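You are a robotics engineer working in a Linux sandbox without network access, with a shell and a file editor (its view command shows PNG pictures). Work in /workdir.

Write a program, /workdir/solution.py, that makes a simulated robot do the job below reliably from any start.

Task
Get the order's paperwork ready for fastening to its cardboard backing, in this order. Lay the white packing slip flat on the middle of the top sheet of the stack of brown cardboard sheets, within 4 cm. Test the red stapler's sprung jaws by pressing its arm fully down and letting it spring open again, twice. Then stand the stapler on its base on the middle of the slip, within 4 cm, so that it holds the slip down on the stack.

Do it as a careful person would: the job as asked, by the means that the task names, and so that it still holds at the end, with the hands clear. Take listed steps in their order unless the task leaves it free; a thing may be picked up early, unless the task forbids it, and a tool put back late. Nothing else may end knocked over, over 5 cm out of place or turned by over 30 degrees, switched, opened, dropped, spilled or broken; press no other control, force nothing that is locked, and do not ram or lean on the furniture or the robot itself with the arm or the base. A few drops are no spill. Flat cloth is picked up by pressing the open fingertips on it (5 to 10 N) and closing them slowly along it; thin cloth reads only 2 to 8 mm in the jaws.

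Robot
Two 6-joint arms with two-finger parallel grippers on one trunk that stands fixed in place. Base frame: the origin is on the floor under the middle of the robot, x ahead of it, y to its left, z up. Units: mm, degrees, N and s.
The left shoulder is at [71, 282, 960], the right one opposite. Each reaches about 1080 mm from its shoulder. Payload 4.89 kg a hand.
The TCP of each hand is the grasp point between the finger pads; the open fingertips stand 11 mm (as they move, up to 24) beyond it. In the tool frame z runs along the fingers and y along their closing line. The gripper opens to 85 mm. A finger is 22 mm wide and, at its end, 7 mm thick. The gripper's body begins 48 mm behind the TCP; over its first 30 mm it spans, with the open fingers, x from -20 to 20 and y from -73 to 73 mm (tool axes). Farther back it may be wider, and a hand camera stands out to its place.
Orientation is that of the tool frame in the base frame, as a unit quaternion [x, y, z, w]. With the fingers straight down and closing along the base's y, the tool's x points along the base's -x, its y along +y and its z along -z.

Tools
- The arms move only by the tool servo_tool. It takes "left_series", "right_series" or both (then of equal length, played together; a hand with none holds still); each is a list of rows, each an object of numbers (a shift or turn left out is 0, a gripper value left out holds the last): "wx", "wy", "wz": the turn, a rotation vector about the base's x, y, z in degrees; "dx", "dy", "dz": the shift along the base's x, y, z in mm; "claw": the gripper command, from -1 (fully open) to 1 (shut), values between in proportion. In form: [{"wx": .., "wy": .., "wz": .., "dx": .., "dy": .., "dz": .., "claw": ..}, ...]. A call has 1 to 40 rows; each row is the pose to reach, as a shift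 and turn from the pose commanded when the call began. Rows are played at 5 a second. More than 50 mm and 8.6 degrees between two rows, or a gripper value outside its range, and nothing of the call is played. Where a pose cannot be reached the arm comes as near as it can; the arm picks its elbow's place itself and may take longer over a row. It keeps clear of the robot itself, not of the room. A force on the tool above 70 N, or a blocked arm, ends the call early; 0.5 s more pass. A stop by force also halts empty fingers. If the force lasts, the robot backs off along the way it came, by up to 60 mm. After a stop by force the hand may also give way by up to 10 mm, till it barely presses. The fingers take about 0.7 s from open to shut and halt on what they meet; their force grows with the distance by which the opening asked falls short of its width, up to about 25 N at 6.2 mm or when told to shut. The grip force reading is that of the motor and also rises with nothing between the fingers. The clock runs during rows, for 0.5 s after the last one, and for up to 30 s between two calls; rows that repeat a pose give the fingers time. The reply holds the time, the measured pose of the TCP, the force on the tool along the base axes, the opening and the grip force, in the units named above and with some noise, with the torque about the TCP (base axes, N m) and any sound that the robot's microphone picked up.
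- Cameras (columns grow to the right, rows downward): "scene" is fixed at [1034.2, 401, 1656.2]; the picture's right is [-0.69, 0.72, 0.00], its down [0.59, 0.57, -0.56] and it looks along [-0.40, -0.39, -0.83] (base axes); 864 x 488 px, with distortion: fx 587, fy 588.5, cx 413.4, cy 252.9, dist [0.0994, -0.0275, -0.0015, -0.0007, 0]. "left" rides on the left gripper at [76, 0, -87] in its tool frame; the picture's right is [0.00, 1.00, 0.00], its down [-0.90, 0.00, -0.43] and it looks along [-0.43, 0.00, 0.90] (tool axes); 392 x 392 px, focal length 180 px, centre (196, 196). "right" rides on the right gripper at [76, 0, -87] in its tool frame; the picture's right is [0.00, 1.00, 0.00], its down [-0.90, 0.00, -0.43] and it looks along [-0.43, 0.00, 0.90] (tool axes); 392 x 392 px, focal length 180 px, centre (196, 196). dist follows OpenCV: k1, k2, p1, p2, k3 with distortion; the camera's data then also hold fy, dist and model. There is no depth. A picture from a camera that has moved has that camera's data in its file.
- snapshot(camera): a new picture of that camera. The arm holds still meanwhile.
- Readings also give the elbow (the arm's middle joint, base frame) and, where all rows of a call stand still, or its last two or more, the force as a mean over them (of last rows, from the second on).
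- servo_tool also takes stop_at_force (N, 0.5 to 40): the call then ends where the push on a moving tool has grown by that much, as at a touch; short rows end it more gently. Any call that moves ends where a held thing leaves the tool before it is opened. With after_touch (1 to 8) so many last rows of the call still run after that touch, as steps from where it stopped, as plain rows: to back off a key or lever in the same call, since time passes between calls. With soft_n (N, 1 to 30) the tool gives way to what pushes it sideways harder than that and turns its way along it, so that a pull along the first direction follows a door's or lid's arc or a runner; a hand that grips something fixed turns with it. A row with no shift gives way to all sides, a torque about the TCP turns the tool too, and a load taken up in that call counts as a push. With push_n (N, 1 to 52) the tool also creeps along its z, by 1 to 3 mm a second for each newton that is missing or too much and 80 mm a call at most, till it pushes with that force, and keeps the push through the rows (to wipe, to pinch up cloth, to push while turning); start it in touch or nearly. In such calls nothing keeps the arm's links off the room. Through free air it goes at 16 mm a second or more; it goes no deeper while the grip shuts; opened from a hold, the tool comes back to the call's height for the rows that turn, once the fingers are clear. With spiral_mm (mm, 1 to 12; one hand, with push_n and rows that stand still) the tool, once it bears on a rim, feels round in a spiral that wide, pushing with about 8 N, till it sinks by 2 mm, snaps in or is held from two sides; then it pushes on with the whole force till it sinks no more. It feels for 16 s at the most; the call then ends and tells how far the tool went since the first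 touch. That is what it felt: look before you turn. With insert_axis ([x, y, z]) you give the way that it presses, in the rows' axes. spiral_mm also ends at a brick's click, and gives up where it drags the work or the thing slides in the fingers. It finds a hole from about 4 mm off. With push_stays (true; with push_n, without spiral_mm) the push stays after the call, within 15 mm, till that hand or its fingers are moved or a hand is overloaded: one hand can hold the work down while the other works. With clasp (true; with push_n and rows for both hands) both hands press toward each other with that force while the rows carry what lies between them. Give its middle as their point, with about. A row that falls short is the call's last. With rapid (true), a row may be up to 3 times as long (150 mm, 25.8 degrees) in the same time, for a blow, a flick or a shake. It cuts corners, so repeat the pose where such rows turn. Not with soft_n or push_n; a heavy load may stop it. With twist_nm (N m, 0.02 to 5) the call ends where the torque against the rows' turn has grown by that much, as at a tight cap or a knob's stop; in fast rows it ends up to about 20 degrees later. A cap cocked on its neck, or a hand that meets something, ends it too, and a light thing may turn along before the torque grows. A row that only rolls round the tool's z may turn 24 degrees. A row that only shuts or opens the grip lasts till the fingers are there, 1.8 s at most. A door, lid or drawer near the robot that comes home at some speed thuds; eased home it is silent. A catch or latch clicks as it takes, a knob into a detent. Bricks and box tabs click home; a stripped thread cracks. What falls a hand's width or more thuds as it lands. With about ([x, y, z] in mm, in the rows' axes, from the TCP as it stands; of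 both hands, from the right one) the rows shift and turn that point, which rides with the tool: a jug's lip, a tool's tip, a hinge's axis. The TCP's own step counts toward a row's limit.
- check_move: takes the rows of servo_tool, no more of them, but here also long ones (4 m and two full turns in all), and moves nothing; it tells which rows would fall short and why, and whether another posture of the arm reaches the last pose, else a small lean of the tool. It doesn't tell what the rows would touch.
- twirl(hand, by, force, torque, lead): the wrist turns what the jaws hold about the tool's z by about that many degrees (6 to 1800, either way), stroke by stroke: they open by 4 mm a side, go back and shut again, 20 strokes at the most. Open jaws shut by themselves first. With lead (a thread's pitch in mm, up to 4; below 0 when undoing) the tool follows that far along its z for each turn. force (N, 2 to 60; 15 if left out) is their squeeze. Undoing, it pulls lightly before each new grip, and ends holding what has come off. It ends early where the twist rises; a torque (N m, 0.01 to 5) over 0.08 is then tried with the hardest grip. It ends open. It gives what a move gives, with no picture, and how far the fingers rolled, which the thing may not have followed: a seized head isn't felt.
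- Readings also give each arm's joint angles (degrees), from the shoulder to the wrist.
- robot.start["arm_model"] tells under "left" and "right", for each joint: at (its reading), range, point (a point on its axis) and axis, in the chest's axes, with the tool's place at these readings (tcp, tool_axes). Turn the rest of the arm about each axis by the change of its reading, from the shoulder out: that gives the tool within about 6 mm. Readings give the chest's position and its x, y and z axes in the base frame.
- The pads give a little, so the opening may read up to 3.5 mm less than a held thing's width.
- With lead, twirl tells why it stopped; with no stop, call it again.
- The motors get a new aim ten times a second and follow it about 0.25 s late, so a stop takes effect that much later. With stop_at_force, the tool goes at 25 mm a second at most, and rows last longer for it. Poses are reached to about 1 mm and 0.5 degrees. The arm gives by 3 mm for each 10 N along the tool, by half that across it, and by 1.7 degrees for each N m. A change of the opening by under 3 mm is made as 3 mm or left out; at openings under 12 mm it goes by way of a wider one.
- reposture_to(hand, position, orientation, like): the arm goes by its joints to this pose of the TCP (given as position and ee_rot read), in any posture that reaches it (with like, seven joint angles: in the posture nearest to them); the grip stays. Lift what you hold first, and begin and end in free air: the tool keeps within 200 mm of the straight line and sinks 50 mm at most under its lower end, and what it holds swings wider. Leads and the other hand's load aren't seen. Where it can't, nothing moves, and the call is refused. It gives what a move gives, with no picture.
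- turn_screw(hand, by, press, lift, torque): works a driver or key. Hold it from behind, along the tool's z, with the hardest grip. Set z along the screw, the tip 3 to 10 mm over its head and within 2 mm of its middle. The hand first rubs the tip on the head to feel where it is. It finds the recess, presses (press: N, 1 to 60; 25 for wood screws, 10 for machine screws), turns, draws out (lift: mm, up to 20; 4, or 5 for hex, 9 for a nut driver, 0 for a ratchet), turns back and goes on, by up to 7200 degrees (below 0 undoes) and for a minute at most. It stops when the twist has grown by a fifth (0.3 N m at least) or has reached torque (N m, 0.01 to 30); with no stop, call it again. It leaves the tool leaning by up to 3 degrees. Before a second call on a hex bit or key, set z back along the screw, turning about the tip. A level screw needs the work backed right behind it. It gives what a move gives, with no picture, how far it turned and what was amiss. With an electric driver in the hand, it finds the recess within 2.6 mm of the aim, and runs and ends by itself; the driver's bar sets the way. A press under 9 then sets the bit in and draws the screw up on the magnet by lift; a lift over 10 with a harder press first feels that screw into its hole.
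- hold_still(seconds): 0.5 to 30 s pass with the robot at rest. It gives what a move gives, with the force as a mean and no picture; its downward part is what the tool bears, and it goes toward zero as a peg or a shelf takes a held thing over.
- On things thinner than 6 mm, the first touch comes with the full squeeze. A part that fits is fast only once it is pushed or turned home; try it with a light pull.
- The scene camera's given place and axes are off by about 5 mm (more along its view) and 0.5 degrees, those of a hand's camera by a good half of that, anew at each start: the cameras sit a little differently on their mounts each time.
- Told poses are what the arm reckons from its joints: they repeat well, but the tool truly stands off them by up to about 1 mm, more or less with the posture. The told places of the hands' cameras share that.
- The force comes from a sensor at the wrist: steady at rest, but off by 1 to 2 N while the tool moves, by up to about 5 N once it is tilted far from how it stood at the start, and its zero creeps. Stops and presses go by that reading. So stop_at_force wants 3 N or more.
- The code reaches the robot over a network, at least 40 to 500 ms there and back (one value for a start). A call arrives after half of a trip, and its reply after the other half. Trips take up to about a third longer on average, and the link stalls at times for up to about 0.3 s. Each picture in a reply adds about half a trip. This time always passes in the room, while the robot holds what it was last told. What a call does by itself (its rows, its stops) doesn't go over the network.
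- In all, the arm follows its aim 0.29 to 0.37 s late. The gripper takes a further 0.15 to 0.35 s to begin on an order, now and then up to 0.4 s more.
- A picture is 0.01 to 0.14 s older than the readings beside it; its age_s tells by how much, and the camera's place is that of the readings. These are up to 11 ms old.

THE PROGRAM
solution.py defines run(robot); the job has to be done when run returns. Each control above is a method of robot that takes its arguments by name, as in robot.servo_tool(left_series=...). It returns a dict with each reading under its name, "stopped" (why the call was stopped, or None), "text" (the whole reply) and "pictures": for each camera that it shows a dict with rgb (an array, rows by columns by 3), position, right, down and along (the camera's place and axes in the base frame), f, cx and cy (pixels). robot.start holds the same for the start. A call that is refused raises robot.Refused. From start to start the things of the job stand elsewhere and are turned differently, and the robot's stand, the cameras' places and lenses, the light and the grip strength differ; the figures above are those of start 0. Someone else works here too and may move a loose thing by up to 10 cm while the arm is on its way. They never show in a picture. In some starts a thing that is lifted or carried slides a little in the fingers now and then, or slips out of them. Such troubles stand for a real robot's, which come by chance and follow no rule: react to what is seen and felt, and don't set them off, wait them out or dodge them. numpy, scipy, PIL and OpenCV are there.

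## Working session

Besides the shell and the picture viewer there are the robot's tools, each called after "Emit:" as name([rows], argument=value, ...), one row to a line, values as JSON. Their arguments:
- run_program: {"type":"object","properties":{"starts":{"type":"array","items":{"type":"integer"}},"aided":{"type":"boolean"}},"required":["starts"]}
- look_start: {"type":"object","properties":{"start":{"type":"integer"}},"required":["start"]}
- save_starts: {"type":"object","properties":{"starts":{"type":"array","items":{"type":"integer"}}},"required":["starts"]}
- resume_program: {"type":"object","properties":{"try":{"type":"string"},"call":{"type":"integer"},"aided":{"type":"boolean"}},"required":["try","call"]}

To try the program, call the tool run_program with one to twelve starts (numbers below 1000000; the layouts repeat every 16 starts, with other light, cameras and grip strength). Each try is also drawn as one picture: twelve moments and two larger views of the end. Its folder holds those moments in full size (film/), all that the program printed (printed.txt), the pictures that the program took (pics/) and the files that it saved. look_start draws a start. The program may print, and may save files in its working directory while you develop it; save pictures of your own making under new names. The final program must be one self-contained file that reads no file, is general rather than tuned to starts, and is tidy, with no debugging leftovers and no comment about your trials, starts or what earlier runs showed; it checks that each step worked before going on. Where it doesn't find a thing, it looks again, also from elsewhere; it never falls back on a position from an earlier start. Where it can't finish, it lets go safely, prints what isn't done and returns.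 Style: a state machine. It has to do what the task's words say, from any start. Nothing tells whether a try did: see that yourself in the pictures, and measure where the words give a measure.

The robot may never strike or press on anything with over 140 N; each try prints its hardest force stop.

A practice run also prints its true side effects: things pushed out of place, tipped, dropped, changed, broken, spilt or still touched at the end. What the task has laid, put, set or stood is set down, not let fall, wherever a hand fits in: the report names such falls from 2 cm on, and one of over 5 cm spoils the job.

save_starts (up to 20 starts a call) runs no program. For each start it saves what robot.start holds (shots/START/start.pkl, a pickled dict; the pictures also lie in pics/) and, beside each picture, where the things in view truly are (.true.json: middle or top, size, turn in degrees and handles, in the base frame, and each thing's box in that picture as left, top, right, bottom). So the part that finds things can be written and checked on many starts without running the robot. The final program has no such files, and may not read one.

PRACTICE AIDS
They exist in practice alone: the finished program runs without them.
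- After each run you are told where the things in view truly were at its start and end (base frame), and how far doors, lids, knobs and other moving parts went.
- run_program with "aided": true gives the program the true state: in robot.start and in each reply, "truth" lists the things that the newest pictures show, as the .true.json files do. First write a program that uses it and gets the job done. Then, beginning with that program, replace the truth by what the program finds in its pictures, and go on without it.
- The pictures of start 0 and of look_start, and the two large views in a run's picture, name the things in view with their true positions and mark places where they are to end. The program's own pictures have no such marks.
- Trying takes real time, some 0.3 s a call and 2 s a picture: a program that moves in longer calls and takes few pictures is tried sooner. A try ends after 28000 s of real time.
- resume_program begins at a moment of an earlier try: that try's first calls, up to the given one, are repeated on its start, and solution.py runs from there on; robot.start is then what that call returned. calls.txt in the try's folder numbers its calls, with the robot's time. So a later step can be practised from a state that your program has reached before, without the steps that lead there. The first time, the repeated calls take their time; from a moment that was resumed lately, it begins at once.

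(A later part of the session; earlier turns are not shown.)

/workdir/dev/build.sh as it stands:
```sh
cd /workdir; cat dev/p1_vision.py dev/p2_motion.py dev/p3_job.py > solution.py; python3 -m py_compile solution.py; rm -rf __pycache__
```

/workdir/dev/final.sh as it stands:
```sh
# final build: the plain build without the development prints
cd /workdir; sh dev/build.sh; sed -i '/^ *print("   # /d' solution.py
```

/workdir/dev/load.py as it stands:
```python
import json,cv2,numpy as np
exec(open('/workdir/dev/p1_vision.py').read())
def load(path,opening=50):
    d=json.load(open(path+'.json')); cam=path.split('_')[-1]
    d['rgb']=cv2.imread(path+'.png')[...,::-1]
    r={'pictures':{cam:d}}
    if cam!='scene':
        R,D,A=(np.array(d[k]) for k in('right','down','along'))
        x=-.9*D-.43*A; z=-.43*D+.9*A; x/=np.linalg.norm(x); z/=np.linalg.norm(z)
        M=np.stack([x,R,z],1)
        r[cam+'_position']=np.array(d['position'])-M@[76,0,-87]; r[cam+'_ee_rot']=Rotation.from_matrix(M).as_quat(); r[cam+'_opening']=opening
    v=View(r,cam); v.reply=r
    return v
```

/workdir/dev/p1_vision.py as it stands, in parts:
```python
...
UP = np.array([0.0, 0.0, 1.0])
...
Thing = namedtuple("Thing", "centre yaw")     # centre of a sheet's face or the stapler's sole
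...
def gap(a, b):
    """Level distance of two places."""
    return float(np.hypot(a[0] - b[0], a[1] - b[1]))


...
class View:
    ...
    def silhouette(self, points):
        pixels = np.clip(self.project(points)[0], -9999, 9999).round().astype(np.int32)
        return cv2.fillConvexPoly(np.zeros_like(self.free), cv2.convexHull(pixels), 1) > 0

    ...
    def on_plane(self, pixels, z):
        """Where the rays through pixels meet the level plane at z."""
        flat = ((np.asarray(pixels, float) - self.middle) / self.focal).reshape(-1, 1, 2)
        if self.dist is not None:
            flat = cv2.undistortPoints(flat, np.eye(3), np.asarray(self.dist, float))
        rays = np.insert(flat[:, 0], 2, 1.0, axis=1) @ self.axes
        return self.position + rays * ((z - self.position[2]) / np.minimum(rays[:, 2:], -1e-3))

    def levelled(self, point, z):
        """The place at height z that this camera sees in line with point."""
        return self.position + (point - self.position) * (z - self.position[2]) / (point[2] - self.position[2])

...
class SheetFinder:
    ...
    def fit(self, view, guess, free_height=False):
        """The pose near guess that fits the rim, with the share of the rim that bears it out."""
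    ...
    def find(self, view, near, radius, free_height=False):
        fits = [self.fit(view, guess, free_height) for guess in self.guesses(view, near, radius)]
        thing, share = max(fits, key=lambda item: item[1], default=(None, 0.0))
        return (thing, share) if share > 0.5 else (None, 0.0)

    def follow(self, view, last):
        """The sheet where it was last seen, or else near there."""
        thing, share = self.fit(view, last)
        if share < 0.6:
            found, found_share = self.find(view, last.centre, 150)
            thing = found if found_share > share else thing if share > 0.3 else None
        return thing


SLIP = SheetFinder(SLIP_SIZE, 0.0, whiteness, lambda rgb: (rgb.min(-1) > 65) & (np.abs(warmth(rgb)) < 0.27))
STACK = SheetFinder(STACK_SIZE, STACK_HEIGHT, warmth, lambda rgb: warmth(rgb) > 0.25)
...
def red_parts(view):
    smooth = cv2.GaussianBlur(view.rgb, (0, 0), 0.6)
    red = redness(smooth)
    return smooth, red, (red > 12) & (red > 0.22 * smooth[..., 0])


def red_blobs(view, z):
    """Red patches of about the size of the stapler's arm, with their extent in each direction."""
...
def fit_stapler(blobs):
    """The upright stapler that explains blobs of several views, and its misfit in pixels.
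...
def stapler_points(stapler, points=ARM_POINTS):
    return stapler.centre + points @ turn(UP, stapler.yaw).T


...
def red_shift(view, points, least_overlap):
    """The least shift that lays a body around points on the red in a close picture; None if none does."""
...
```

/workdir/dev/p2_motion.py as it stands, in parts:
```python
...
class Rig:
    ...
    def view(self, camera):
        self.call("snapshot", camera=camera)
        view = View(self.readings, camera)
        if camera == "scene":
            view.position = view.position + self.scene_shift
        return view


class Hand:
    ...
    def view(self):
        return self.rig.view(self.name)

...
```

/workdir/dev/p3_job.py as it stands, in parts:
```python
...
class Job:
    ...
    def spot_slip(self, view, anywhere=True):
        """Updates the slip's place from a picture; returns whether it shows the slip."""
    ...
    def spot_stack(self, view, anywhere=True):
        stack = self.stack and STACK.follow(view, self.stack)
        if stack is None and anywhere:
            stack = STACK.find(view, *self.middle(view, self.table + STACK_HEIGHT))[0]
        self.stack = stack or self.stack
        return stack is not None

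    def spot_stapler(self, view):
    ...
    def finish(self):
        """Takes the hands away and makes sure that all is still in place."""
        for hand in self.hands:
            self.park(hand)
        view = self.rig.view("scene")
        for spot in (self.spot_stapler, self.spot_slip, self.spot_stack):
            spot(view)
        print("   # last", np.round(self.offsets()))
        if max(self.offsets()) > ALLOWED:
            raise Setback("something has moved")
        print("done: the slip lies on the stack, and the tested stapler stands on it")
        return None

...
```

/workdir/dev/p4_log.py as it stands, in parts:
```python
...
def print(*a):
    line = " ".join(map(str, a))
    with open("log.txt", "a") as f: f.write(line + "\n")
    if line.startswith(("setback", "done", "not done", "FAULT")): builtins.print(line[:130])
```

```bash
cd /workdir; cat > /tmp/t.py <<'E'
exec(open('/workdir/dev/load.py').read())
import glob,sys
from multiprocessing import Pool
cv2.setNumThreads(1)
def follow(F,view,last,th):
    thing, share = F.fit(view, last)
    if share < th:
        found, found_share = F.find(view, last.centre, 150)
        thing = found if found_share > share else thing if share > 0.3 else None
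    return thing
def job(p):
    rng=np.random.default_rng(len(p)+int(p.split('/')[-1][:3])); out=[]
    v=load(p,38)
    if v.camera!='scene' and v.axes[2,2]>-0.8: return out
    for name,F,z in(('slip',SLIP,750.),('stack',STACK,760.)):
        near=np.array([680,0,z]) if v.camera=='scene' else v.on_plane(v.middle-[0,60],z)[0]
        t,s=F.find(v,near,560 if v.camera=='scene' else 300)
        if t is None or s<0.72: continue
        for k in range(4):
            g=Thing(t.centre+np.append(rng.normal(0,14,2),0),t.yaw+rng.normal(0,2))
            r=[follow(F,v,g,th) for th in(.6,.85)]
            out.append((name,v.camera=='scene',*[-1 if x is None else gap(x.centre,t.centre) for x in r]))
    return out
if __name__=='__main__':
    fs=[f[:-4] for f in sorted(glob.glob('runs/027_*/pics/0[0-7]*.png'))]
    with Pool(4) as P: R=sum(P.map(job,fs),[])
    for n in('slip','stack'):
        for sc in(0,1):
            a=np.array([r[2:] for r in R if r[0]==n and r[1]==sc])
            print(n,'scene' if sc else 'hand',len(a),'wrong',(a>6).sum(0),'none',(a<0).sum(0))
E
OMP_NUM_THREADS=1 OPENBLAS_NUM_THREADS=1 timeout 560 python3 /tmp/t.py
```

```text
slip hand 264 wrong [3 0] none [0 0]
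slip scene 156 wrong [0 0] none [0 0]
stack hand 24 wrong [0 0] none [0 0]
stack scene 136 wrong [5 2] none [0 0]
```

```bash
cd /workdir; python3 - <<'E'
def rep(p,a,b):
    s=open(p).read(); assert s.count(a)==1,a; open(p,'w').write(s.replace(a,b))
rep('dev/p1_vision.py',"        if share < 0.6:\n","        if share < 0.85:        # the long sides alone would bear out a place that is off lengthwise\n")
rep('dev/p3_job.py','''        for spot in (self.spot_stapler, self.spot_slip, self.spot_stack):
            spot(view)
''','''        self.spot_stapler(view)
        self.spot_slip(view, anywhere=False)
        self.spot_stack(view, anywhere=False)
''')
E
sh dev/final.sh; python3 -m py_compile solution.py && echo ok; rm -rf __pycache__; cp solution.py dev/final_v2.py; md5sum solution.py
```

```text
ok
93fb521321e2dfb4deebf44260f3ce87  solution.py
```

Emit:
run_program(starts=[112,113,114,115,1116,2117,3118,4119,5120,6121,7122,8123])

```text
start 112: the program ran to its end; ended at 188 s after 121 calls; force stops 0; side effects: none; picture: runs/028_start112/film.png
truly, at the start (base frame, mm): packing slip middle [438.0, 198.0, 750.0], turned 45.0 degrees; cardboard sheet middle [750.0, 170.0, 757.0], turned -45.0 degrees; stapler arm middle [924.0, -60.0, 791.0], turned to -0.0 degrees (shut 0.0, open 9.0); stapler middle [925.0, -61.0, 766.0], turned 116.0 degrees; cardboard sheet middle [750.0, 170.0, 752.0], turned -45.0 degrees; spent tape roll middle [851.0, 496.0, 769.0], turned 22.0 degrees
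truly, at the end (base frame, mm): packing slip middle [749.0, 171.0, 760.0], turned 44.0 degrees; cardboard sheet middle [750.0, 170.0, 757.0], turned -45.0 degrees; stapler arm middle [752.0, 175.0, 801.0], turned to -0.0 degrees (shut 0.0, open 9.0); stapler middle [751.0, 174.0, 776.0], turned 44.0 degrees
truly, parts that move: stapler arm turns from 0 (shut) to 9 (open) degrees: -0 at the start, -0 to 9 on the way, -0 at the end; tape dispenser guard turns from 10 (shut) to 80 (open) degrees: 0 at the start, 0 to 0 on the way, 0 at the end; order carton back flap turns from 0 (shut) to 125 (open) degrees: 104 at the start, 104 to 104 on the way, 104 at the end; order carton right flap turns from 0 (shut) to 125 (open) degrees: 110 at the start, 110 to 110 on the way, 110 at the end; order carton front flap turns from 0 (shut) to 125 (open) degrees: 100 at the start, 100 to 100 on the way, 100 at the end; tape dispenser roller turns from 0 (shut) to 360 (open) degrees: -0 at the start, -0 to -0 on the way, -0 at the end
   0.0 s  survey
  11.2 s  plan_slip
  11.2 s  slide_slip
  43.4 s  take_slip
  58.1 s  lay_slip
  81.8 s  review
slip 3 mm from the stack's middle, stapler 290 mm from the slip's
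  86.5 s  test_stapler
the stapler's arm went down by 15 mm to its stop
the stapler's arm went down by 15 mm to its stop
 135.3 s  take_stapler
 156.2 s  carry_stapler
 177.1 s  review
slip 2 mm from the stack's middle, stapler 3 mm from the slip's
 182.5 s  finish
done: the slip lies on the stack, and the tested stapler stands on it

start 113: the program ran to its end; ended at 218 s after 183 calls; force stops 0; side effects: none; picture: runs/028_start113/film.png
truly, at the start (base frame, mm): packing slip middle [438.0, 57.0, 750.0], turned 45.0 degrees; cardboard sheet middle [750.0, 28.0, 757.0], turned -45.0 degrees; stapler arm middle [933.0, -131.0, 791.0], turned to -0.0 degrees (shut 0.0, open 9.0); stapler middle [933.0, -129.0, 766.0], turned -63.0 degrees; cardboard sheet middle [750.0, 28.0, 752.0], turned -45.0 degrees
truly, at the end (base frame, mm): packing slip middle [745.0, 26.0, 760.0], turned 43.0 degrees; cardboard sheet middle [747.0, 31.0, 757.0], turned -45.0 degrees; stapler arm middle [744.0, 30.0, 801.0], turned to -0.0 degrees (shut 0.0, open 9.0); stapler middle [746.0, 31.0, 776.0], turned -136.0 degrees
truly, parts that move: stapler arm turns from 0 (shut) to 9 (open) degrees: -0 at the start, -0 to 9 on the way, -0 at the end; tape dispenser guard turns from 10 (shut) to 80 (open) degrees: 0 at the start, 0 to 0 on the way, 0 at the end; order carton back flap turns from 0 (shut) to 125 (open) degrees: 104 at the start, 104 to 104 on the way, 104 at the end; order carton right flap turns from 0 (shut) to 125 (open) degrees: 110 at the start, 110 to 110 on the way, 110 at the end; tape dispenser roller turns from 0 (shut) to 360 (open) degrees: -0 at the start, -0 to -0 on the way, -0 at the end
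   0.0 s  survey
   9.9 s  plan_slip
   9.9 s  slide_slip
  81.0 s  take_slip
  94.2 s  lay_slip
 115.7 s  review
slip 4 mm from the stack's middle, stapler 243 mm from the slip's
 120.1 s  test_stapler
the stapler's arm went down by 14 mm to its stop
the stapler's arm went down by 14 mm to its stop
 164.6 s  take_stapler
 172.6 s  carry_stapler
setback: the right hand did not get where it should: stopped in row 8 (right hand): the held thing left the tool; the commanded pose is now the measured one
 178.6 s  recover
 180.8 s  review
slip 2 mm from the stack's middle, stapler 146 mm from the slip's
 187.2 s  take_stapler
 196.7 s  carry_stapler
 211.9 s  review
slip 4 mm from the stack's middle, stapler 6 mm from the slip's
 213.1 s  finish
done: the slip lies on the stack, and the tested stapler stands on it

start 114: the program ran to its end; ended at 216 s after 122 calls; force stops 0; side effects: none; picture: runs/028_start114/film.png
truly, at the start (base frame, mm): packing slip middle [474.0, 92.0, 750.0], turned 45.0 degrees; cardboard sheet middle [785.0, 64.0, 757.0], turned -45.0 degrees; stapler arm middle [953.0, -123.0, 791.0], turned to -0.0 degrees (shut 0.0, open 9.0); stapler middle [954.0, -123.0, 766.0], turned 146.0 degrees; cardboard sheet middle [785.0, 64.0, 752.0], turned -45.0 degrees; spent tape roll middle [886.0, 390.0, 769.0], turned 23.0 degrees; tape dispenser guard middle [880.0, 446.0, 776.0], turned to 0.0 degrees (shut 10.0, open 80.0); tape dispenser middle [917.0, 423.0, 775.0], turned -45.0 degrees
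truly, at the end (base frame, mm): packing slip middle [789.0, 70.0, 760.0], turned 45.0 degrees; cardboard sheet middle [785.0, 64.0, 757.0], turned -45.0 degrees; stapler arm middle [786.0, 74.0, 801.0], turned to -0.0 degrees (shut 0.0, open 9.0); stapler middle [787.0, 75.0, 776.0], turned -136.0 degrees
truly, parts that move: stapler arm turns from 0 (shut) to 9 (open) degrees: -0 at the start, -0 to 9 on the way, -0 at the end; tape dispenser guard turns from 10 (shut) to 80 (open) degrees: 0 at the start, 0 to 0 on the way, 0 at the end; order carton back flap turns from 0 (shut) to 125 (open) degrees: 104 at the start, 104 to 104 on the way, 104 at the end; order carton left flap turns from 0 (shut) to 125 (open) degrees: 97 at the start, 97 to 97 on the way, 97 at the end; order carton right flap turns from 0 (shut) to 125 (open) degrees: 110 at the start, 110 to 110 on the way, 110 at the end; order carton front flap turns from 0 (shut) to 125 (open) degrees: 100 at the start, 100 to 100 on the way, 100 at the end
   0.0 s  survey
  14.3 s  plan_slip
  14.3 s  slide_slip
  61.1 s  take_slip
  78.0 s  lay_slip
 104.9 s  review
slip 11 mm from the stack's middle, stapler 257 mm from the slip's
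 110.3 s  test_stapler
the stapler's arm went down by 15 mm to its stop
the stapler's arm went down by 15 mm to its stop
 168.8 s  take_stapler
 181.4 s  carry_stapler
 206.4 s  review
slip 10 mm from the stack's middle, stapler 6 mm from the slip's
 208.7 s  finish
done: the slip lies on the stack, and the tested stapler stands on it

start 115: the program ran to its end; ended at 259 s after 180 calls; force stops 0; side effects: none; picture: runs/028_start115/film.png
truly, at the start (base frame, mm): packing slip middle [438.0, 57.0, 750.0], turned 45.0 degrees; cardboard sheet middle [750.0, 29.0, 757.0], turned -45.0 degrees; stapler arm middle [942.0, -188.0, 791.0], turned to -0.0 degrees (shut 0.0, open 9.0); stapler middle [942.0, -186.0, 766.0], turned -83.0 degrees; cardboard sheet middle [750.0, 29.0, 752.0], turned -45.0 degrees
truly, at the end (base frame, mm): packing slip middle [750.0, 40.0, 760.0], turned 45.0 degrees; cardboard sheet middle [750.0, 29.0, 757.0], turned -45.0 degrees; stapler arm middle [753.0, 33.0, 801.0], turned to -0.0 degrees (shut 0.0, open 9.0); stapler middle [754.0, 34.0, 776.0], turned -135.0 degrees
truly, parts that move: stapler arm turns from 0 (shut) to 9 (open) degrees: -0 at the start, -0 to 9 on the way, -0 at the end; tape dispenser guard turns from 10 (shut) to 80 (open) degrees: 0 at the start, 0 to 0 on the way, 0 at the end; tape dispenser roller turns from 0 (shut) to 360 (open) degrees: -0 at the start, -0 to -0 on the way, -0 at the end
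   0.0 s  survey
  12.4 s  plan_slip
  12.4 s  slide_slip
 102.4 s  take_slip
 118.4 s  lay_slip
 141.2 s  review
slip 15 mm from the stack's middle, stapler 293 mm from the slip's
 146.1 s  test_stapler
the stapler's arm went down by 14 mm to its stop
the stapler's arm went down by 14 mm to its stop
 197.8 s  take_stapler
 208.2 s  carry_stapler
setback: the right hand did not get where it should: stopped in row 4 (right hand): the held thing left the tool; the commanded pose is now the measured one
 210.4 s  recover
 212.7 s  review
slip 11 mm from the stack's middle, stapler 287 mm from the slip's
 216.8 s  take_stapler
 230.4 s  carry_stapler
 251.1 s  review
slip 12 mm from the stack's middle, stapler 6 mm from the slip's
 253.0 s  finish
done: the slip lies on the stack, and the tested stapler stands on it

start 1116: the program ran to its end; ended at 150 s after 122 calls; force stops 0; side effects: none; picture: runs/028_start1116/film.png
truly, at the start (base frame, mm): packing slip middle [438.0, 127.0, 750.0], turned 45.0 degrees; cardboard sheet middle [750.0, 99.0, 757.0], turned -45.0 degrees; stapler arm middle [943.0, -67.0, 791.0], turned to -0.0 degrees (shut 0.0, open 9.0); stapler middle [944.0, -67.0, 766.0], turned 164.0 degrees; cardboard sheet middle [750.0, 99.0, 752.0], turned -45.0 degrees
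truly, at the end (base frame, mm): packing slip middle [748.0, 122.0, 760.0], turned 47.0 degrees; cardboard sheet middle [749.0, 100.0, 757.0], turned -45.0 degrees; stapler arm middle [748.0, 124.0, 801.0], turned to -0.0 degrees (shut 0.0, open 9.0); stapler middle [748.0, 125.0, 776.0], turned -134.0 degrees
truly, parts that move: stapler arm turns from 0 (shut) to 9 (open) degrees: -0 at the start, -0 to 9 on the way, -0 at the end; tape dispenser guard turns from 10 (shut) to 80 (open) degrees: 0 at the start, 0 to 0 on the way, 0 at the end; order carton back flap turns from 0 (shut) to 125 (open) degrees: 104 at the start, 104 to 104 on the way, 104 at the end; order carton right flap turns from 0 (shut) to 125 (open) degrees: 110 at the start, 110 to 110 on the way, 110 at the end; order carton left flap turns from 0 (shut) to 125 (open) degrees: 97 at the start, 97 to 97 on the way, 97 at the end; tape dispenser roller turns from 0 (shut) to 360 (open) degrees: -0 at the start, -0 to -0 on the way, -0 at the end
   0.0 s  survey
  10.2 s  plan_slip
  10.2 s  slide_slip
  30.4 s  take_slip
  43.8 s  lay_slip
  68.6 s  review
slip 7 mm from the stack's middle, stapler 280 mm from the slip's
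  73.0 s  test_stapler
the stapler's arm went down by 13 mm to its stop
the stapler's arm went down by 13 mm to its stop
 117.3 s  take_stapler
 125.5 s  carry_stapler
 143.4 s  review
slip 22 mm from the stack's middle, stapler 4 mm from the slip's
 144.8 s  finish
done: the slip lies on the stack, and the tested stapler stands on it

start 2117: the program ran to its end; ended at 359 s after 259 calls; force stops 0; side effects: none; picture: runs/028_start2117/film.png
truly, at the start (base frame, mm): packing slip middle [509.0, 198.0, 750.0], turned 45.0 degrees; cardboard sheet middle [820.0, 170.0, 757.0], turned -45.0 degrees; stapler arm middle [1032.0, -60.0, 791.0], turned to -0.0 degrees (shut 0.0, open 9.0); stapler middle [1030.0, -60.0, 766.0], turned 4.0 degrees; cardboard sheet middle [820.0, 170.0, 752.0], turned -45.0 degrees; spent tape roll middle [921.0, 496.0, 769.0], turned 23.0 degrees; tape dispenser guard middle [916.0, 552.0, 776.0], turned to 0.0 degrees (shut 10.0, open 80.0); tape dispenser middle [952.0, 529.0, 775.0], turned -45.0 degrees
truly, at the end (base frame, mm): packing slip middle [820.0, 173.0, 760.0], turned 46.0 degrees; cardboard sheet middle [820.0, 170.0, 757.0], turned -45.0 degrees; stapler arm middle [1032.0, -59.0, 791.0], turned to -0.0 degrees (shut 0.0, open 9.0); stapler middle [1031.0, -60.0, 766.0], turned 4.0 degrees
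truly, parts that move: stapler arm turns from 0 (shut) to 9 (open) degrees: -0 at the start, -0 to 9 on the way, -0 at the end; tape dispenser guard turns from 10 (shut) to 80 (open) degrees: 0 at the start, 0 to 0 on the way, 0 at the end; order carton back flap turns from 0 (shut) to 125 (open) degrees: 104 at the start, 104 to 104 on the way, 104 at the end; order carton right flap turns from 0 (shut) to 125 (open) degrees: 110 at the start, 110 to 110 on the way, 110 at the end; order carton left flap turns from 0 (shut) to 125 (open) degrees: 97 at the start, 97 to 97 on the way, 97 at the end
ler
setback: the stapler is not between the fingers
 160.0 s  recover
 162.3 s  review
slip 2 mm from the stack's middle, stapler 306 mm from the slip's
 165.1 s  take_stapler
setback: the stapler is not between the fingers
 173.5 s  recover
 175.8 s  review
slip 2 mm from the stack's middle, stapler 306 mm from the slip's
 178.8 s  take_stapler
setback: the stapler is not between the fingers
 187.2 s  recover
 189.4 s  review
slip 1 mm from the stack's middle, stapler 306 mm from the slip's
 192.5 s  take_stapler
setback: the stapler is not between the fingers
 200.8 s  recover
 203.2 s  review
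slip 2 mm from the stack's middle, stapler 306 mm from the slip's
 206.3 s  take_stapler
setback: the stapler is not between the fingers
 214.4 s  recover
 216.7 s  review
slip 1 mm from the stack's middle, stapler 305 mm from the slip's
 219.7 s  take_stapler
setback: the stapler is not between the fingers
 228.0 s  recover
 230.3 s  review
slip 1 mm from the stack's middle, stapler 306 mm from the slip's
 233.4 s  take_stapler
setback: the stapler is not between the fingers
 241.5 s  recover
 243.8 s  review
slip 1 mm from the stack's middle, stapler 306 mm from the slip's
 246.8 s  take_stapler
setback: the stapler is not between the fingers
 255.2 s  recover
 257.5 s  review
slip 1 mm from the stack's middle, stapler 306 mm from the slip's
 260.6 s  take_stapler
setback: the stapler is not between the fingers
 269.0 s  recover
 271.4 s  review
slip 0 mm from the stack's middle, stapler 306 mm from the slip's
 274.5 s  take_stapler
setback: the stapler is not between the fingers
 282.6 s  recover
 284.9 s  review
slip 1 mm from the stack's middle, stapler 306 mm from the slip's
 288.0 s  take_stapler
setback: the stapler is not between the fingers
 296.7 s  recover
 299.0 s  review
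slip 1 mm from the stack's middle, stapler 306 mm from the slip's
 302.1 s  take_stapler
setback: the stapler is not between the fingers
 310.7 s  recover
 313.0 s  review
slip 1 mm from the stack's middle, stapler 306 mm from the slip's
 315.8 s  take_stapler
setback: the stapler is not between the fingers
 324.0 s  recover
 326.3 s  review
slip 0 mm from the stack's middle, stapler 306 mm from the slip's
 329.4 s  take_stapler
setback: the stapler is not between the fingers
 337.7 s  recover
 339.9 s  review
slip 1 mm from the stack's middle, stapler 306 mm from the slip's
 343.0 s  take_stapler
setback: the stapler is not between the fingers
not done: stand the stapler on the slip

start 3118: the program ran to its end; ended at 204 s after 183 calls; force stops 0; side effects: none; picture: runs/028_start3118/film.png
truly, at the start (base frame, mm): packing slip middle [368.0, 127.0, 750.0], turned 45.0 degrees; cardboard sheet middle [679.0, 99.0, 757.0], turned -45.0 degrees; stapler arm middle [931.0, -156.0, 791.0], turned to -0.0 degrees (shut 0.0, open 9.0); stapler middle [932.0, -156.0, 766.0], turned -147.0 degrees; spent tape roll middle [780.0, 425.0, 769.0], turned 22.0 degrees; tape dispenser middle [811.0, 458.0, 775.0], turned -45.0 degrees; tape dispenser guard middle [774.0, 481.0, 776.0], turned to 0.0 degrees (shut 10.0, open 80.0); cardboard sheet middle [679.0, 99.0, 752.0], turned -45.0 degrees; tape dispenser roller middle [845.0, 483.0, 775.0], turned to -0.0 degrees (shut 0.0, open 360.0); new tape roll middle [919.0, 303.0, 767.0], turned -37.0 degrees
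truly, at the end (base frame, mm): packing slip middle [688.0, 114.0, 760.0], turned 44.0 degrees; cardboard sheet middle [679.0, 99.0, 757.0], turned -45.0 degrees; stapler arm middle [686.0, 111.0, 801.0], turned to -0.0 degrees (shut 0.0, open 9.0); stapler middle [687.0, 112.0, 776.0], turned -137.0 degrees
truly, parts that move: stapler arm turns from 0 (shut) to 9 (open) degrees: -0 at the start, -0 to 9 on the way, -0 at the end; tape dispenser guard turns from 10 (shut) to 80 (open) degrees: 0 at the start, 0 to 0 on the way, 0 at the end; tape dispenser roller turns from 0 (shut) to 360 (open) degrees: -0 at the start, -0 to -0 on the way, -0 at the end; order carton back flap turns from 0 (shut) to 125 (open) degrees: 104 at the start, 104 to 104 on the way, 104 at the end; order carton left flap turns from 0 (shut) to 125 (open) degrees: 97 at the start, 97 to 97 on the way, 97 at the end; order carton right flap turns from 0 (shut) to 125 (open) degrees: 110 at the start, 110 to 110 on the way, 110 at the end
   0.0 s  survey
   9.8 s  plan_slip
   9.8 s  slide_slip
  86.4 s  take_slip
  99.6 s  lay_slip
 120.3 s  review
slip 23 mm from the stack's middle, stapler 368 mm from the slip's
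 124.7 s  test_stapler
the stapler's arm went down by 15 mm to its stop
the stapler's arm went down by 16 mm to its stop
 171.2 s  take_stapler
 179.7 s  carry_stapler
 197.3 s  review
slip 19 mm from the stack's middle, stapler 1 mm from the slip's
 198.5 s  finish
done: the slip lies on the stack, and the tested stapler stands on it

start 4119: the program ran to its end; ended at 208 s after 123 calls; force stops 0; side effects: none; picture: runs/028_start4119/film.png
truly, at the start (base frame, mm): packing slip middle [474.0, 163.0, 750.0], turned 45.0 degrees; cardboard sheet middle [785.0, 134.0, 757.0], turned -45.0 degrees; stapler arm middle [953.0, -68.0, 791.0], turned to -0.0 degrees (shut 0.0, open 9.0); stapler middle [952.0, -67.0, 766.0], turned -47.0 degrees; cardboard sheet middle [785.0, 134.0, 752.0], turned -45.0 degrees
truly, at the end (base frame, mm): packing slip middle [798.0, 144.0, 760.0], turned 46.0 degrees; cardboard sheet middle [786.0, 135.0, 757.0], turned -45.0 degrees; stapler arm middle [799.0, 144.0, 801.0], turned to -0.0 degrees (shut 0.0, open 9.0); stapler middle [800.0, 145.0, 776.0], turned -134.0 degrees
truly, parts that move: stapler arm turns from 0 (shut) to 9 (open) degrees: -0 at the start, -0 to 9 on the way, -0 at the end; tape dispenser guard turns from 10 (shut) to 80 (open) degrees: 0 at the start, 0 to 0 on the way, 0 at the end; order carton back flap turns from 0 (shut) to 125 (open) degrees: 104 at the start, 104 to 104 on the way, 104 at the end; order carton right flap turns from 0 (shut) to 125 (open) degrees: 110 at the start, 110 to 110 on the way, 110 at the end; order carton left flap turns from 0 (shut) to 125 (open) degrees: 97 at the start, 97 to 97 on the way, 97 at the end; tape dispenser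 roller turns from 0 (shut) to 360 (open) degrees: -0 at the start, -0 to -0 on the way, -0 at the end
   0.0 s  survey
  13.7 s  plan_slip
  13.7 s  slide_slip
  63.0 s  take_slip
  78.9 s  lay_slip
 105.0 s  review
slip 15 mm from the stack's middle, stapler 256 mm from the slip's
 110.1 s  test_stapler
the stapler's arm went down by 15 mm to its stop
the stapler's arm went down by 15 mm to its stop
 158.6 s  take_stapler
 170.3 s  carry_stapler
 194.9 s  review
slip 16 mm from the stack's middle, stapler 4 mm from the slip's
 201.9 s  finish
done: the slip lies on the stack, and the tested stapler stands on it

start 5120: the program ran to its end; ended at 186 s after 131 calls; force stops 0; side effects: none; picture: runs/028_start5120/film.png
truly, at the start (base frame, mm): packing slip middle [438.0, 198.0, 750.0], turned 45.0 degrees; cardboard sheet middle [750.0, 170.0, 757.0], turned -45.0 degrees; stapler arm middle [924.0, -60.0, 791.0], turned to -0.0 degrees (shut 0.0, open 9.0); stapler middle [925.0, -61.0, 766.0], turned 116.0 degrees; cardboard sheet middle [750.0, 170.0, 752.0], turned -45.0 degrees
truly, at the end (base frame, mm): packing slip middle [747.0, 171.0, 760.0], turned 43.0 degrees; cardboard sheet middle [749.0, 169.0, 757.0], turned -45.0 degrees; stapler arm middle [746.0, 161.0, 801.0], turned to -0.0 degrees (shut 0.0, open 9.0); stapler middle [747.0, 162.0, 776.0], turned -138.0 degrees
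truly, parts that move: stapler arm turns from 0 (shut) to 9 (open) degrees: -0 at the start, -0 to 9 on the way, -0 at the end; tape dispenser guard turns from 10 (shut) to 80 (open) degrees: 0 at the start, 0 to 0 on the way, 0 at the end; order carton back flap turns from 0 (shut) to 125 (open) degrees: 104 at the start, 104 to 104 on the way, 104 at the end; order carton front flap turns from 0 (shut) to 125 (open) degrees: 100 at the start, 100 to 100 on the way, 100 at the end; tape dispenser roller turns from 0 (shut) to 360 (open) degrees: -0 at the start, -0 to -0 on the way, -0 at the end
   0.0 s  survey
  11.1 s  plan_slip
  11.1 s  slide_slip
  56.2 s  take_slip
  70.7 s  lay_slip
  93.5 s  review
slip 3 mm from the stack's middle, stapler 300 mm from the slip's
  98.2 s  test_stapler
the stapler's arm went down by 16 mm to its stop
the stapler's arm went down by 16 mm to its stop
 148.2 s  take_stapler
 157.3 s  carry_stapler
 178.6 s  review
slip 12 mm from the stack's middle, stapler 7 mm from the slip's
 180.0 s  finish
done: the slip lies on the stack, and the tested stapler stands on it

start 6121: the program ran to its end; ended at 192 s after 163 calls; force stops 0; side effects: none; picture: runs/028_start6121/film.png
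truly, at the start (base frame, mm): packing slip middle [403.0, 92.0, 750.0], turned 45.0 degrees; cardboard sheet middle [714.0, 64.0, 757.0], turned -45.0 degrees; stapler arm middle [886.0, -142.0, 791.0], turned to -0.0 degrees (shut 0.0, open 9.0); stapler middle [887.0, -142.0, 766.0], turned -170.0 degrees; cardboard sheet middle [714.0, 64.0, 752.0], turned -45.0 degrees; spent tape roll middle [815.0, 390.0, 769.0], turned 23.0 degrees
truly, at the end (base frame, mm): packing slip middle [723.0, 73.0, 760.0], turned 44.0 degrees; cardboard sheet middle [715.0, 64.0, 757.0], turned -45.0 degrees; stapler arm middle [716.0, 67.0, 801.0], turned to -0.0 degrees (shut 0.0, open 9.0); stapler middle [717.0, 68.0, 776.0], turned -136.0 degrees
truly, parts that move: stapler arm turns from 0 (shut) to 9 (open) degrees: -0 at the start, -0 to 9 on the way, -0 at the end; tape dispenser guard turns from 10 (shut) to 80 (open) degrees: 0 at the start, 0 to 0 on the way, 0 at the end; order carton back flap turns from 0 (shut) to 125 (open) degrees: 104 at the start, 104 to 104 on the way, 104 at the end; order carton right flap turns from 0 (shut) to 125 (open) degrees: 110 at the start, 110 to 110 on the way, 110 at the end; tape dispenser roller turns from 0 (shut) to 360 (open) degrees: -0 at the start, -0 to -0 on the way, -0 at the end
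   0.0 s  survey
  10.3 s  plan_slip
  10.3 s  slide_slip
  74.1 s  take_slip
  87.4 s  lay_slip
 109.1 s  review
slip 13 mm from the stack's middle, stapler 273 mm from the slip's
 113.6 s  test_stapler
the stapler's arm went down by 15 mm to its stop
the stapler's arm went down by 15 mm to its stop
 159.4 s  take_stapler
 168.3 s  carry_stapler
 185.2 s  review
slip 14 mm from the stack's middle, stapler 6 mm from the slip's
 187.2 s  finish
done: the slip lies on the stack, and the tested stapler stands on it

start 7122: the program ran to its end; ended at 185 s after 134 calls; force stops 0; side effects: none; picture: runs/028_start7122/film.png
truly, at the start (base frame, mm): packing slip middle [474.0, 92.0, 750.0], turned 45.0 degrees; cardboard sheet middle [785.0, 64.0, 757.0], turned -45.0 degrees; stapler arm middle [953.0, -123.0, 791.0], turned to -0.0 degrees (shut 0.0, open 9.0); stapler middle [954.0, -124.0, 766.0], turned 145.0 degrees; cardboard sheet middle [785.0, 64.0, 752.0], turned -45.0 degrees
truly, at the end (base frame, mm): packing slip middle [790.0, 66.0, 760.0], turned 45.0 degrees; cardboard sheet middle [785.0, 64.0, 757.0], turned -45.0 degrees; stapler arm middle [788.0, 69.0, 801.0], turned to -0.0 degrees (shut 0.0, open 9.0); stapler middle [789.0, 70.0, 776.0], turned -133.0 degrees
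truly, parts that move: stapler arm turns from 0 (shut) to 9 (open) degrees: -0 at the start, -0 to 9 on the way, -0 at the end; tape dispenser guard turns from 10 (shut) to 80 (open) degrees: 0 at the start, 0 to 0 on the way, 0 at the end; order carton back flap turns from 0 (shut) to 125 (open) degrees: 104 at the start, 104 to 104 on the way, 104 at the end; order carton left flap turns from 0 (shut) to 125 (open) degrees: 97 at the start, 97 to 97 on the way, 97 at the end; order carton right flap turns from 0 (shut) to 125 (open) degrees: 110 at the start, 110 to 110 on the way, 110 at the end; order carton front flap turns from 0 (shut) to 125 (open) degrees: 100 at the start, 100 to 100 on the way, 100 at the end; tape dispenser roller turns from 0 (shut) to 360 (open) degrees: -0 at the start, -0 to -0 on the way, -0 at the end
   0.0 s  survey
  10.8 s  plan_slip
  10.8 s  slide_slip
  43.9 s  take_slip
  57.8 s  lay_slip
  78.9 s  review
slip 7 mm from the stack's middle, stapler 257 mm from the slip's
  83.4 s  test_stapler
setback: the stapler's arm is not up under the fingertips
 101.8 s  recover
 103.9 s  review
slip 7 mm from the stack's middle, stapler 306 mm from the slip's
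 107.8 s  test_stapler
the stapler's arm went down by 16 mm to its stop
the stapler's arm went down by 16 mm to its stop
 149.9 s  take_stapler
 158.7 s  carry_stapler
 177.2 s  review
slip 7 mm from the stack's middle, stapler 5 mm from the slip's
 179.1 s  finish
done: the slip lies on the stack, and the tested stapler stands on it

start 8123: the program ran to its end; ended at 255 s after 188 calls; force stops 0; side effects: none; picture: runs/028_start8123/film.png
truly, at the start (base frame, mm): packing slip middle [438.0, 57.0, 750.0], turned 45.0 degrees; cardboard sheet middle [750.0, 29.0, 757.0], turned -45.0 degrees; stapler arm middle [917.0, -173.0, 791.0], turned to -0.0 degrees (shut 0.0, open 9.0); stapler middle [917.0, -174.0, 766.0], turned 104.0 degrees; cardboard sheet middle [750.0, 29.0, 752.0], turned -45.0 degrees; spent tape roll middle [851.0, 354.0, 769.0], turned 23.0 degrees
truly, at the end (base frame, mm): packing slip middle [755.0, 29.0, 760.0], turned 43.0 degrees; cardboard sheet middle [750.0, 29.0, 757.0], turned -45.0 degrees; stapler arm middle [756.0, 32.0, 801.0], turned to -0.0 degrees (shut 0.0, open 9.0); stapler middle [755.0, 31.0, 776.0], turned 43.0 degrees
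truly, parts that move: stapler arm turns from 0 (shut) to 9 (open) degrees: -0 at the start, -0 to 9 on the way, -0 at the end; tape dispenser guard turns from 10 (shut) to 80 (open) degrees: 0 at the start, 0 to 0 on the way, 0 at the end; tape dispenser roller turns from 0 (shut) to 360 (open) degrees: -0 at the start, -0 to -0 on the way, -0 at the end
   0.0 s  survey
  11.3 s  plan_slip
  11.3 s  slide_slip
  82.2 s  take_slip
  97.3 s  lay_slip
 120.6 s  review
slip 5 mm from the stack's middle, stapler 271 mm from the slip's
 125.4 s  test_stapler
the stapler's arm went down by 15 mm to its stop
the stapler's arm went down by 15 mm to its stop
 175.3 s  take_stapler
 184.9 s  carry_stapler
setback: the right hand did not get where it should: stopped in row 4 (right hand): the held thing left the tool; the commanded pose is now the measured one
 189.7 s  recover
 190.6 s  review
slip 6 mm from the stack's middle, stapler 219 mm from the slip's
 194.2 s  take_stapler
 205.9 s  carry_stapler
setback: the right hand did not get where it should: stopped in row 1 (right hand): the held thing left the tool; the commanded pose is now the measured one
 209.0 s  recover
 211.3 s  review
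slip 7 mm from the stack's middle, stapler 223 mm from the slip's
 215.6 s  take_stapler
 228.1 s  carry_stapler
 247.2 s  review
slip 6 mm from the stack's middle, stapler 2 mm from the slip's
 249.5 s  finish
done: the slip lies on the stack, and the tested stapler stands on it
```

```bash
cd /workdir; head -22 runs/028_start2117/printed.txt | cut -c1-100; ls runs/028_start2117/pics | grep png | sed -n 18,36p | tr '\n' ' '; grep -n " 1[3-7][0-9]\.[0-9] s" runs/028_start2117/calls.txt | cut -d: -f2 | tr '\n' ';'
```

```text
   0.0 s  survey
  10.5 s  plan_slip
  10.5 s  slide_slip
  38.5 s  take_slip
  51.8 s  lay_slip
  74.3 s  review
slip 4 mm from the stack's middle, stapler 314 mm from the slip's
  78.7 s  test_stapler
the stapler's arm went down by 16 mm to its stop
the stapler's arm went down by 16 mm to its stop
 125.8 s  take_stapler
setback: the stapler is not between the fingers
 132.5 s  recover
 134.8 s  review
slip 2 mm from the stack's middle, stapler 306 mm from the slip's
 137.8 s  take_stapler
setback: the stapler is not between the fingers
 146.2 s  recover
 148.4 s  review
slip 0 mm from the stack's middle, stapler 306 mm from the slip's
 151.5 s  take_stapler
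setback: the stapler is not between the fingers
083_right.png 094_right.png 105_right.png 108_scene.png 111_right.png 114_right.png 119_right.png 122_right.png 126_right.png 131_right.png 134_right.png 138_right.png 142_right.png 146_right.png 149_right.png 154_right.png 157_right.png 160_right.png 165_right.png 95 132.5 s servo_tool;96 132.6 s snapshot;97 134.8 s servo_tool;98 134.9 s check_move;99 137.8 s servo_tool;100 137.9 s snapshot;101 138.5 s check_move;102 141.8 s servo_tool;103 141.9 s snapshot;104 143.2 s servo_tool;105 146.2 s servo_tool;106 146.2 s snapshot;107 148.4 s servo_tool;108 148.6 s check_move;109 151.5 s servo_tool;110 151.6 s snapshot;111 152.2 s check_move;112 155.5 s servo_tool;113 155.6 s snapshot;114 157.1 s servo_tool;115 160.0 s servo_tool;116 160.1 s snapshot;117 162.3 s servo_tool;118 162.4 s check_move;119 165.1 s servo_tool;120 165.3 s snapshot;121 165.9 s check_move;122 169.1 s servo_tool;123 169.2 s snapshot;124 170.6 s servo_tool;125 173.5 s servo_tool;126 173.6 s snapshot;127 175.8 s servo_tool;128 175.9 s check_move;129 178.8 s servo_tool;130 178.9 s snapshot;131 179.5 s check_move;
```

```bash
cd /workdir; python3 - <<'E'
exec(open('/workdir/dev/load.py').read())
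np.set_printoptions(suppress=True,precision=1)
P='runs/028_start2117/pics/'
st=Thing(np.array([1031,-60,750.]),184.)
ims=[]
for f in ('111_right','114_right','122_right','126_right'):
    v=load(P+f,62); pts=stapler_points(st)
    bl=red_blobs(v,750); print(f,v.reply['right_position'],[fit_stapler([b]) for b in bl], red_shift(v,pts,0.0), red_shift(v,pts,0.75))
    im=cv2.imread(P+f+'.png'); o=im.copy()
    for m,c in((red_parts(v)[2],(0,255,0)),(v.silhouette(pts),(255,255,0)),(v.free==0,(255,0,0))):
        cv2.drawContours(o,cv2.findContours(m.astype(np.uint8),cv2.RETR_LIST,cv2.CHAIN_APPROX_NONE)[0],-1,c,1)
    ims.append(np.vstack([im[:330],o[:330]]))
cv2.imwrite('/tmp/m.png',np.hstack(ims))
E
```

```text
111_right [964.7 -63.  895.3] [(Thing(centre=array([1033.8,  -59.6,  742.9]), yaw=np.float64(-177.25663334472068)), 1.032744335777993)] [-1.7  1.4 -2.5] [-1.7  1.4 -2.5]
114_right [1009.5  -59.3  797.9] [(Thing(centre=array([1032.7,  -58.2,  745.4]), yaw=np.float64(-175.7292773626507)), 3.965276782821728)] [-1.3  1.4 -4.6] None
122_right [962.  -58.9 894.1] [(Thing(centre=array([1034. ,  -59.1,  742.8]), yaw=np.float64(-176.50703846059048)), 0.9497177743044196)] [-7.2  1.   2.8] [-7.2  1.   2.8]
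126_right [1009.3  -59.5  797.3] [(Thing(centre=array([1033.2,  -58.2,  744.8]), yaw=np.float64(-175.4214318483177)), 4.01901213164276)] [-1.2  1.4 -4.6] None
```

View /tmp/m.png

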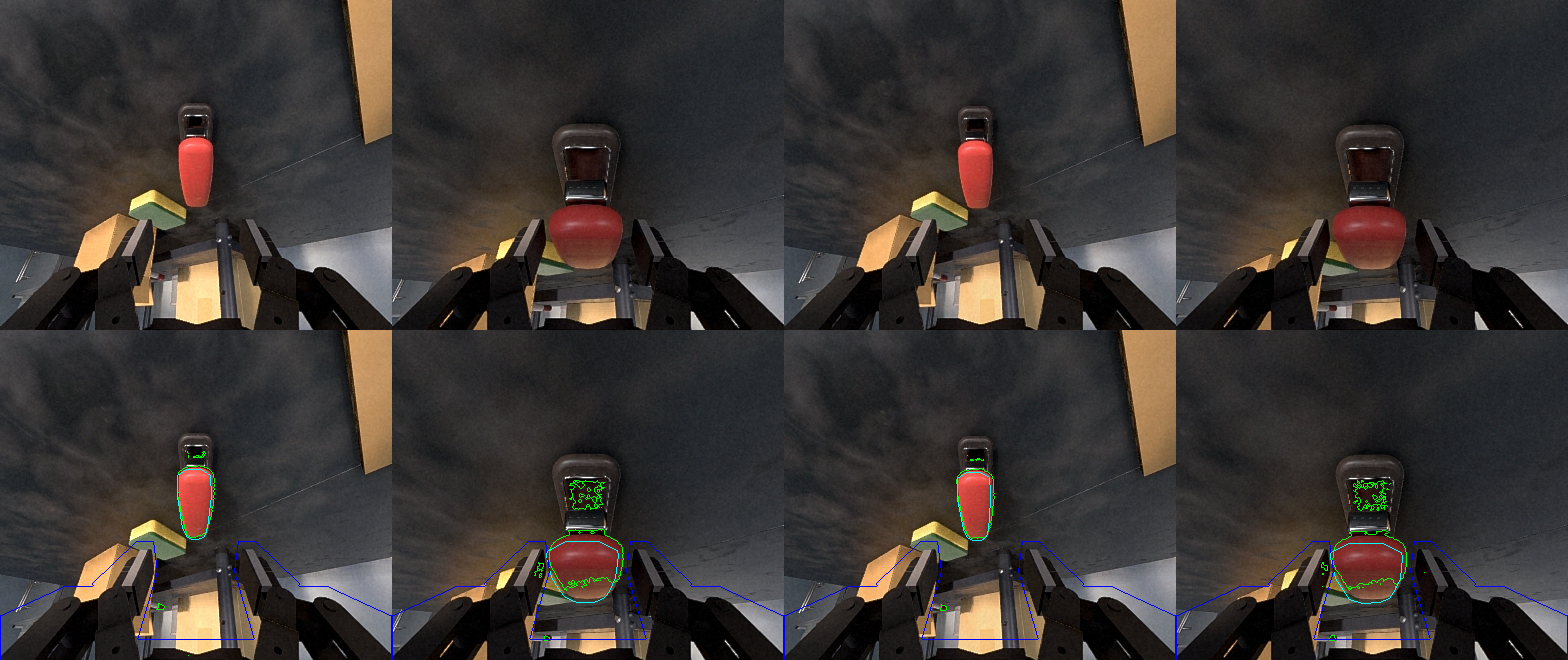

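```bash
cd /workdir; cat > /tmp/t2.py <<'E'
exec(open('/workdir/dev/load.py').read())
import glob,sys
from multiprocessing import Pool
cv2.setNumThreads(1)
def rs(view, points, variant):
    free = view.free > 0
    around = cv2.dilate(view.silhouette(points).astype(np.uint8), np.ones((101, 101))) > 0
    smooth, val, mask = red_parts(view)
    red = mask & around
    if variant==1 and red.any():
        labels=cv2.connectedComponents(red.astype(np.uint8))[1]
        red=labels==np.bincount(labels[red]).argmax()
    if variant==2 and red.any():
        red=red&(val>0.35*np.percentile(val[red],70))
    red=red&free
    def overlap(shift):
        expected = view.silhouette(points + shift) & free
        return np.count_nonzero(red & expected) / max(np.count_nonzero(red | expected), 1)
    best = np.zeros(3)
    ways = [np.array(way) @ view.axes for way in itertools.product((0, 1, -1), repeat=3)]
    for step in (12, 12, 12, 6, 6, 3, 3, 1.5):
        best = max((best + step * way for way in ways), key=lambda s: overlap(s) - 0.003 * np.linalg.norm(s))
    return overlap(best), np.linalg.norm(best*[1,1,.6])
def job(d):
    out=[]; st=None; n=0
    for f in sorted(glob.glob(d+'/pics/*t.png'))[6:]:
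        v=load(f[:-4],62); tcp=v.reply[v.camera+'_position']
        if 860<tcp[2]<925:
            st=None
            for b in red_blobs(v,750):
                t,m=fit_stapler([b])
                if m<2.2 and gap(t.centre,tcp)<120 and t.centre[1]<20:
                    arm=v.levelled(t.centre+47*UP,797); st=Thing(arm-47*UP,t.yaw); n=0
        elif st is not None and gap(tcp,st.centre)<70 and tcp[2]<840:
            press=tcp[2]>810
            v=load(f[:-4],0 if press else 62)
            out.append((f,press,*[x for k in range(3) for x in rs(v,stapler_points(st),k)]))
            st=None
        if len(out)>=3: break
    return out
if __name__=='__main__':
    with Pool(4) as P: R=sum(P.map(job,sorted(glob.glob('runs/02[3678]_*'))),[])
    np.set_printoptions(suppress=True,precision=2,linewidth=150)
    for pr in(1,0):
        a=np.array([r[2:] for r in R if r[1]==pr]); print('press' if pr else 'grip',len(a)); print(np.percentile(a,[0,5,25,50,95,100],axis=0))
    for r in R:
        if min(r[2::2])<.8 or max(r[3::2])>14: print(r[0][5:],r[1],np.array(r[2:]))
E
OMP_NUM_THREADS=1 OPENBLAS_NUM_THREADS=1 timeout 560 python3 /tmp/t2.py
```

```text
press 46
[[0.89 0.   0.89 0.   0.89 0.  ]
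 [0.92 0.   0.92 0.   0.92 0.  ]
 [0.95 1.88 0.95 1.88 0.95 2.1 ]
 [0.96 3.31 0.97 3.31 0.96 3.28]
 [0.98 6.38 0.98 6.38 0.98 5.96]
 [0.98 6.65 0.98 6.65 0.99 8.05]]
grip 56
[[ 0.    0.    0.    0.    0.    0.  ]
 [ 0.67  0.    0.77  0.    0.75  0.  ]
 [ 0.94  0.    0.94  0.    0.94  1.04]
 [ 0.95  1.9   0.95  1.9   0.95  2.1 ]
 [ 0.98  5.84  0.98  6.23  0.98  7.11]
 [ 0.98 18.86  0.98 18.86  0.98 19.22]]
023_start31/pics/194_right.png False [0.78 4.07 0.81 6.78 0.77 7.33]
023_start37/pics/112_right.png False [0.76 2.71 0.85 2.71 0.84 7.32]
027_start100/pics/120_right.png False [ 0.75 18.86  0.75 18.86  0.75 19.22]
027_start101/pics/118_right.png False [0. 0. 0. 0. 0. 0.]
027_start111/pics/183_right.png False [0. 0. 0. 0. 0. 0.]
028_start2117/pics/114_right.png False [0.66 2.44 0.77 3.71 0.74 4.06]
028_start2117/pics/126_right.png False [0.68 2.44 0.78 5.41 0.76 5.41]
```

```bash
cd /workdir; python3 - <<'E'
exec(open('/workdir/dev/load.py').read())
import glob
np.set_printoptions(suppress=True,precision=1)
fmt=lambda r: r[0] and (r[0].centre[:2],round(float(r[0].yaw)),round(float(r[1]),2))
for d,c in(('1116',(749,100)),('5120',(749,169))):
  fs=sorted(glob.glob(f'runs/028_start{d}/pics/*.png'))[3:]
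  for f in fs:
    v=load(f[:-4],85); sk=Thing(np.array([*c,760.]),-45.)
    if v.camera!='scene' and (gap(v.position,c)>200 or v.position[2]<950): continue
    print(f[9:],'stack fit',fmt(STACK.fit(v,sk)),'find',fmt(STACK.find(v,sk.centre,150)),'slip',fmt(SLIP.find(v,sk.centre,100)))
E
```

```text
start1116/pics/001_scene.png stack fit None find (array([748.6, 108.8]), 135, 0.62) slip None
start1116/pics/002_scene.png stack fit (array([748.7, 108.9]), -45, 0.56) find (array([748.7, 108.8]), 135, 0.63) slip None
start1116/pics/008_left.png stack fit None find None slip None
start1116/pics/060_scene.png stack fit (array([748.7, 108.7]), -45, 0.57) find (array([748.8, 108.6]), 135, 0.56) slip None
start1116/pics/062_scene.png stack fit (array([748.4, 109. ]), -45, 0.57) find (array([748.3, 109. ]), 135, 0.59) slip None
start1116/pics/076_left.png stack fit None find None slip (array([747.6, 123.7]), 47, 1.0)
start1116/pics/077_scene.png stack fit (array([748.4, 110.1]), -45, 0.74) find (array([748.4, 110.1]), 135, 0.74) slip (array([747.8, 125.1]), 47, 1.0)
start1116/pics/112_scene.png stack fit None find None slip None
start1116/pics/115_right.png stack fit (array([750.2, 104.7]), -44, 0.26) find None slip None
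start1116/pics/139_right.png stack fit (array([741.8,  99.6]), -45, 0.8) find (array([742.4,  99. ]), 135, 0.8) slip (array([742.3, 121.4]), 46, 0.92)
start1116/pics/143_scene.png stack fit (array([743.7, 105. ]), -45, 0.55) find (array([743.7, 105. ]), 135, 0.59) slip None
start5120/pics/001_scene.png stack fit (array([739.6, 183.9]), -44, 0.74) find (array([742.4, 186.6]), 135, 0.68) slip None
start5120/pics/002_scene.png stack fit (array([739.6, 184. ]), -44, 0.74) find (array([745.3, 179.3]), 137, 0.87) slip None
start5120/pics/008_left.png stack fit (array([750.1, 167.8]), -45, 0.58) find (array([750.1, 167.7]), 135, 0.59) slip None
start5120/pics/028_scene.png stack fit (array([739.9, 184.3]), -45, 0.82) find (array([744.8, 179.4]), 137, 0.85) slip None
start5120/pics/062_scene.png stack fit (array([739.6, 184. ]), -44, 0.74) find (array([744.7, 179.2]), 137, 0.85) slip None
start5120/pics/072_scene.png stack fit (array([747.4, 181.5]), -45, 0.67) find (array([747.5, 181.5]), 135, 0.66) slip (array([729.5, 231.6]), 19, 0.56)
start5120/pics/086_left.png stack fit (array([752.2, 164.5]), -45, 0.7) find (array([752.2, 164.4]), 135, 0.69) slip (array([750.7, 167.6]), 43, 1.0)
start5120/pics/087_scene.png stack fit (array([747. , 181.8]), -45, 0.58) find (array([747.7, 181.4]), 135, 0.72) slip (array([740.7, 181.6]), 44, 1.0)
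start5120/pics/123_scene.png stack fit None find None slip (array([740.2, 182.4]), 44, 0.94)
start5120/pics/150_right.png stack fit None find (array([760.8, 164.4]), 132, 0.53) slip (array([750.9, 171.6]), 44, 0.84)
start5120/pics/153_scene.png stack fit (array([738.8, 182.7]), -44, 0.62) find (array([738.9, 182.8]), 136, 0.66) slip None
```

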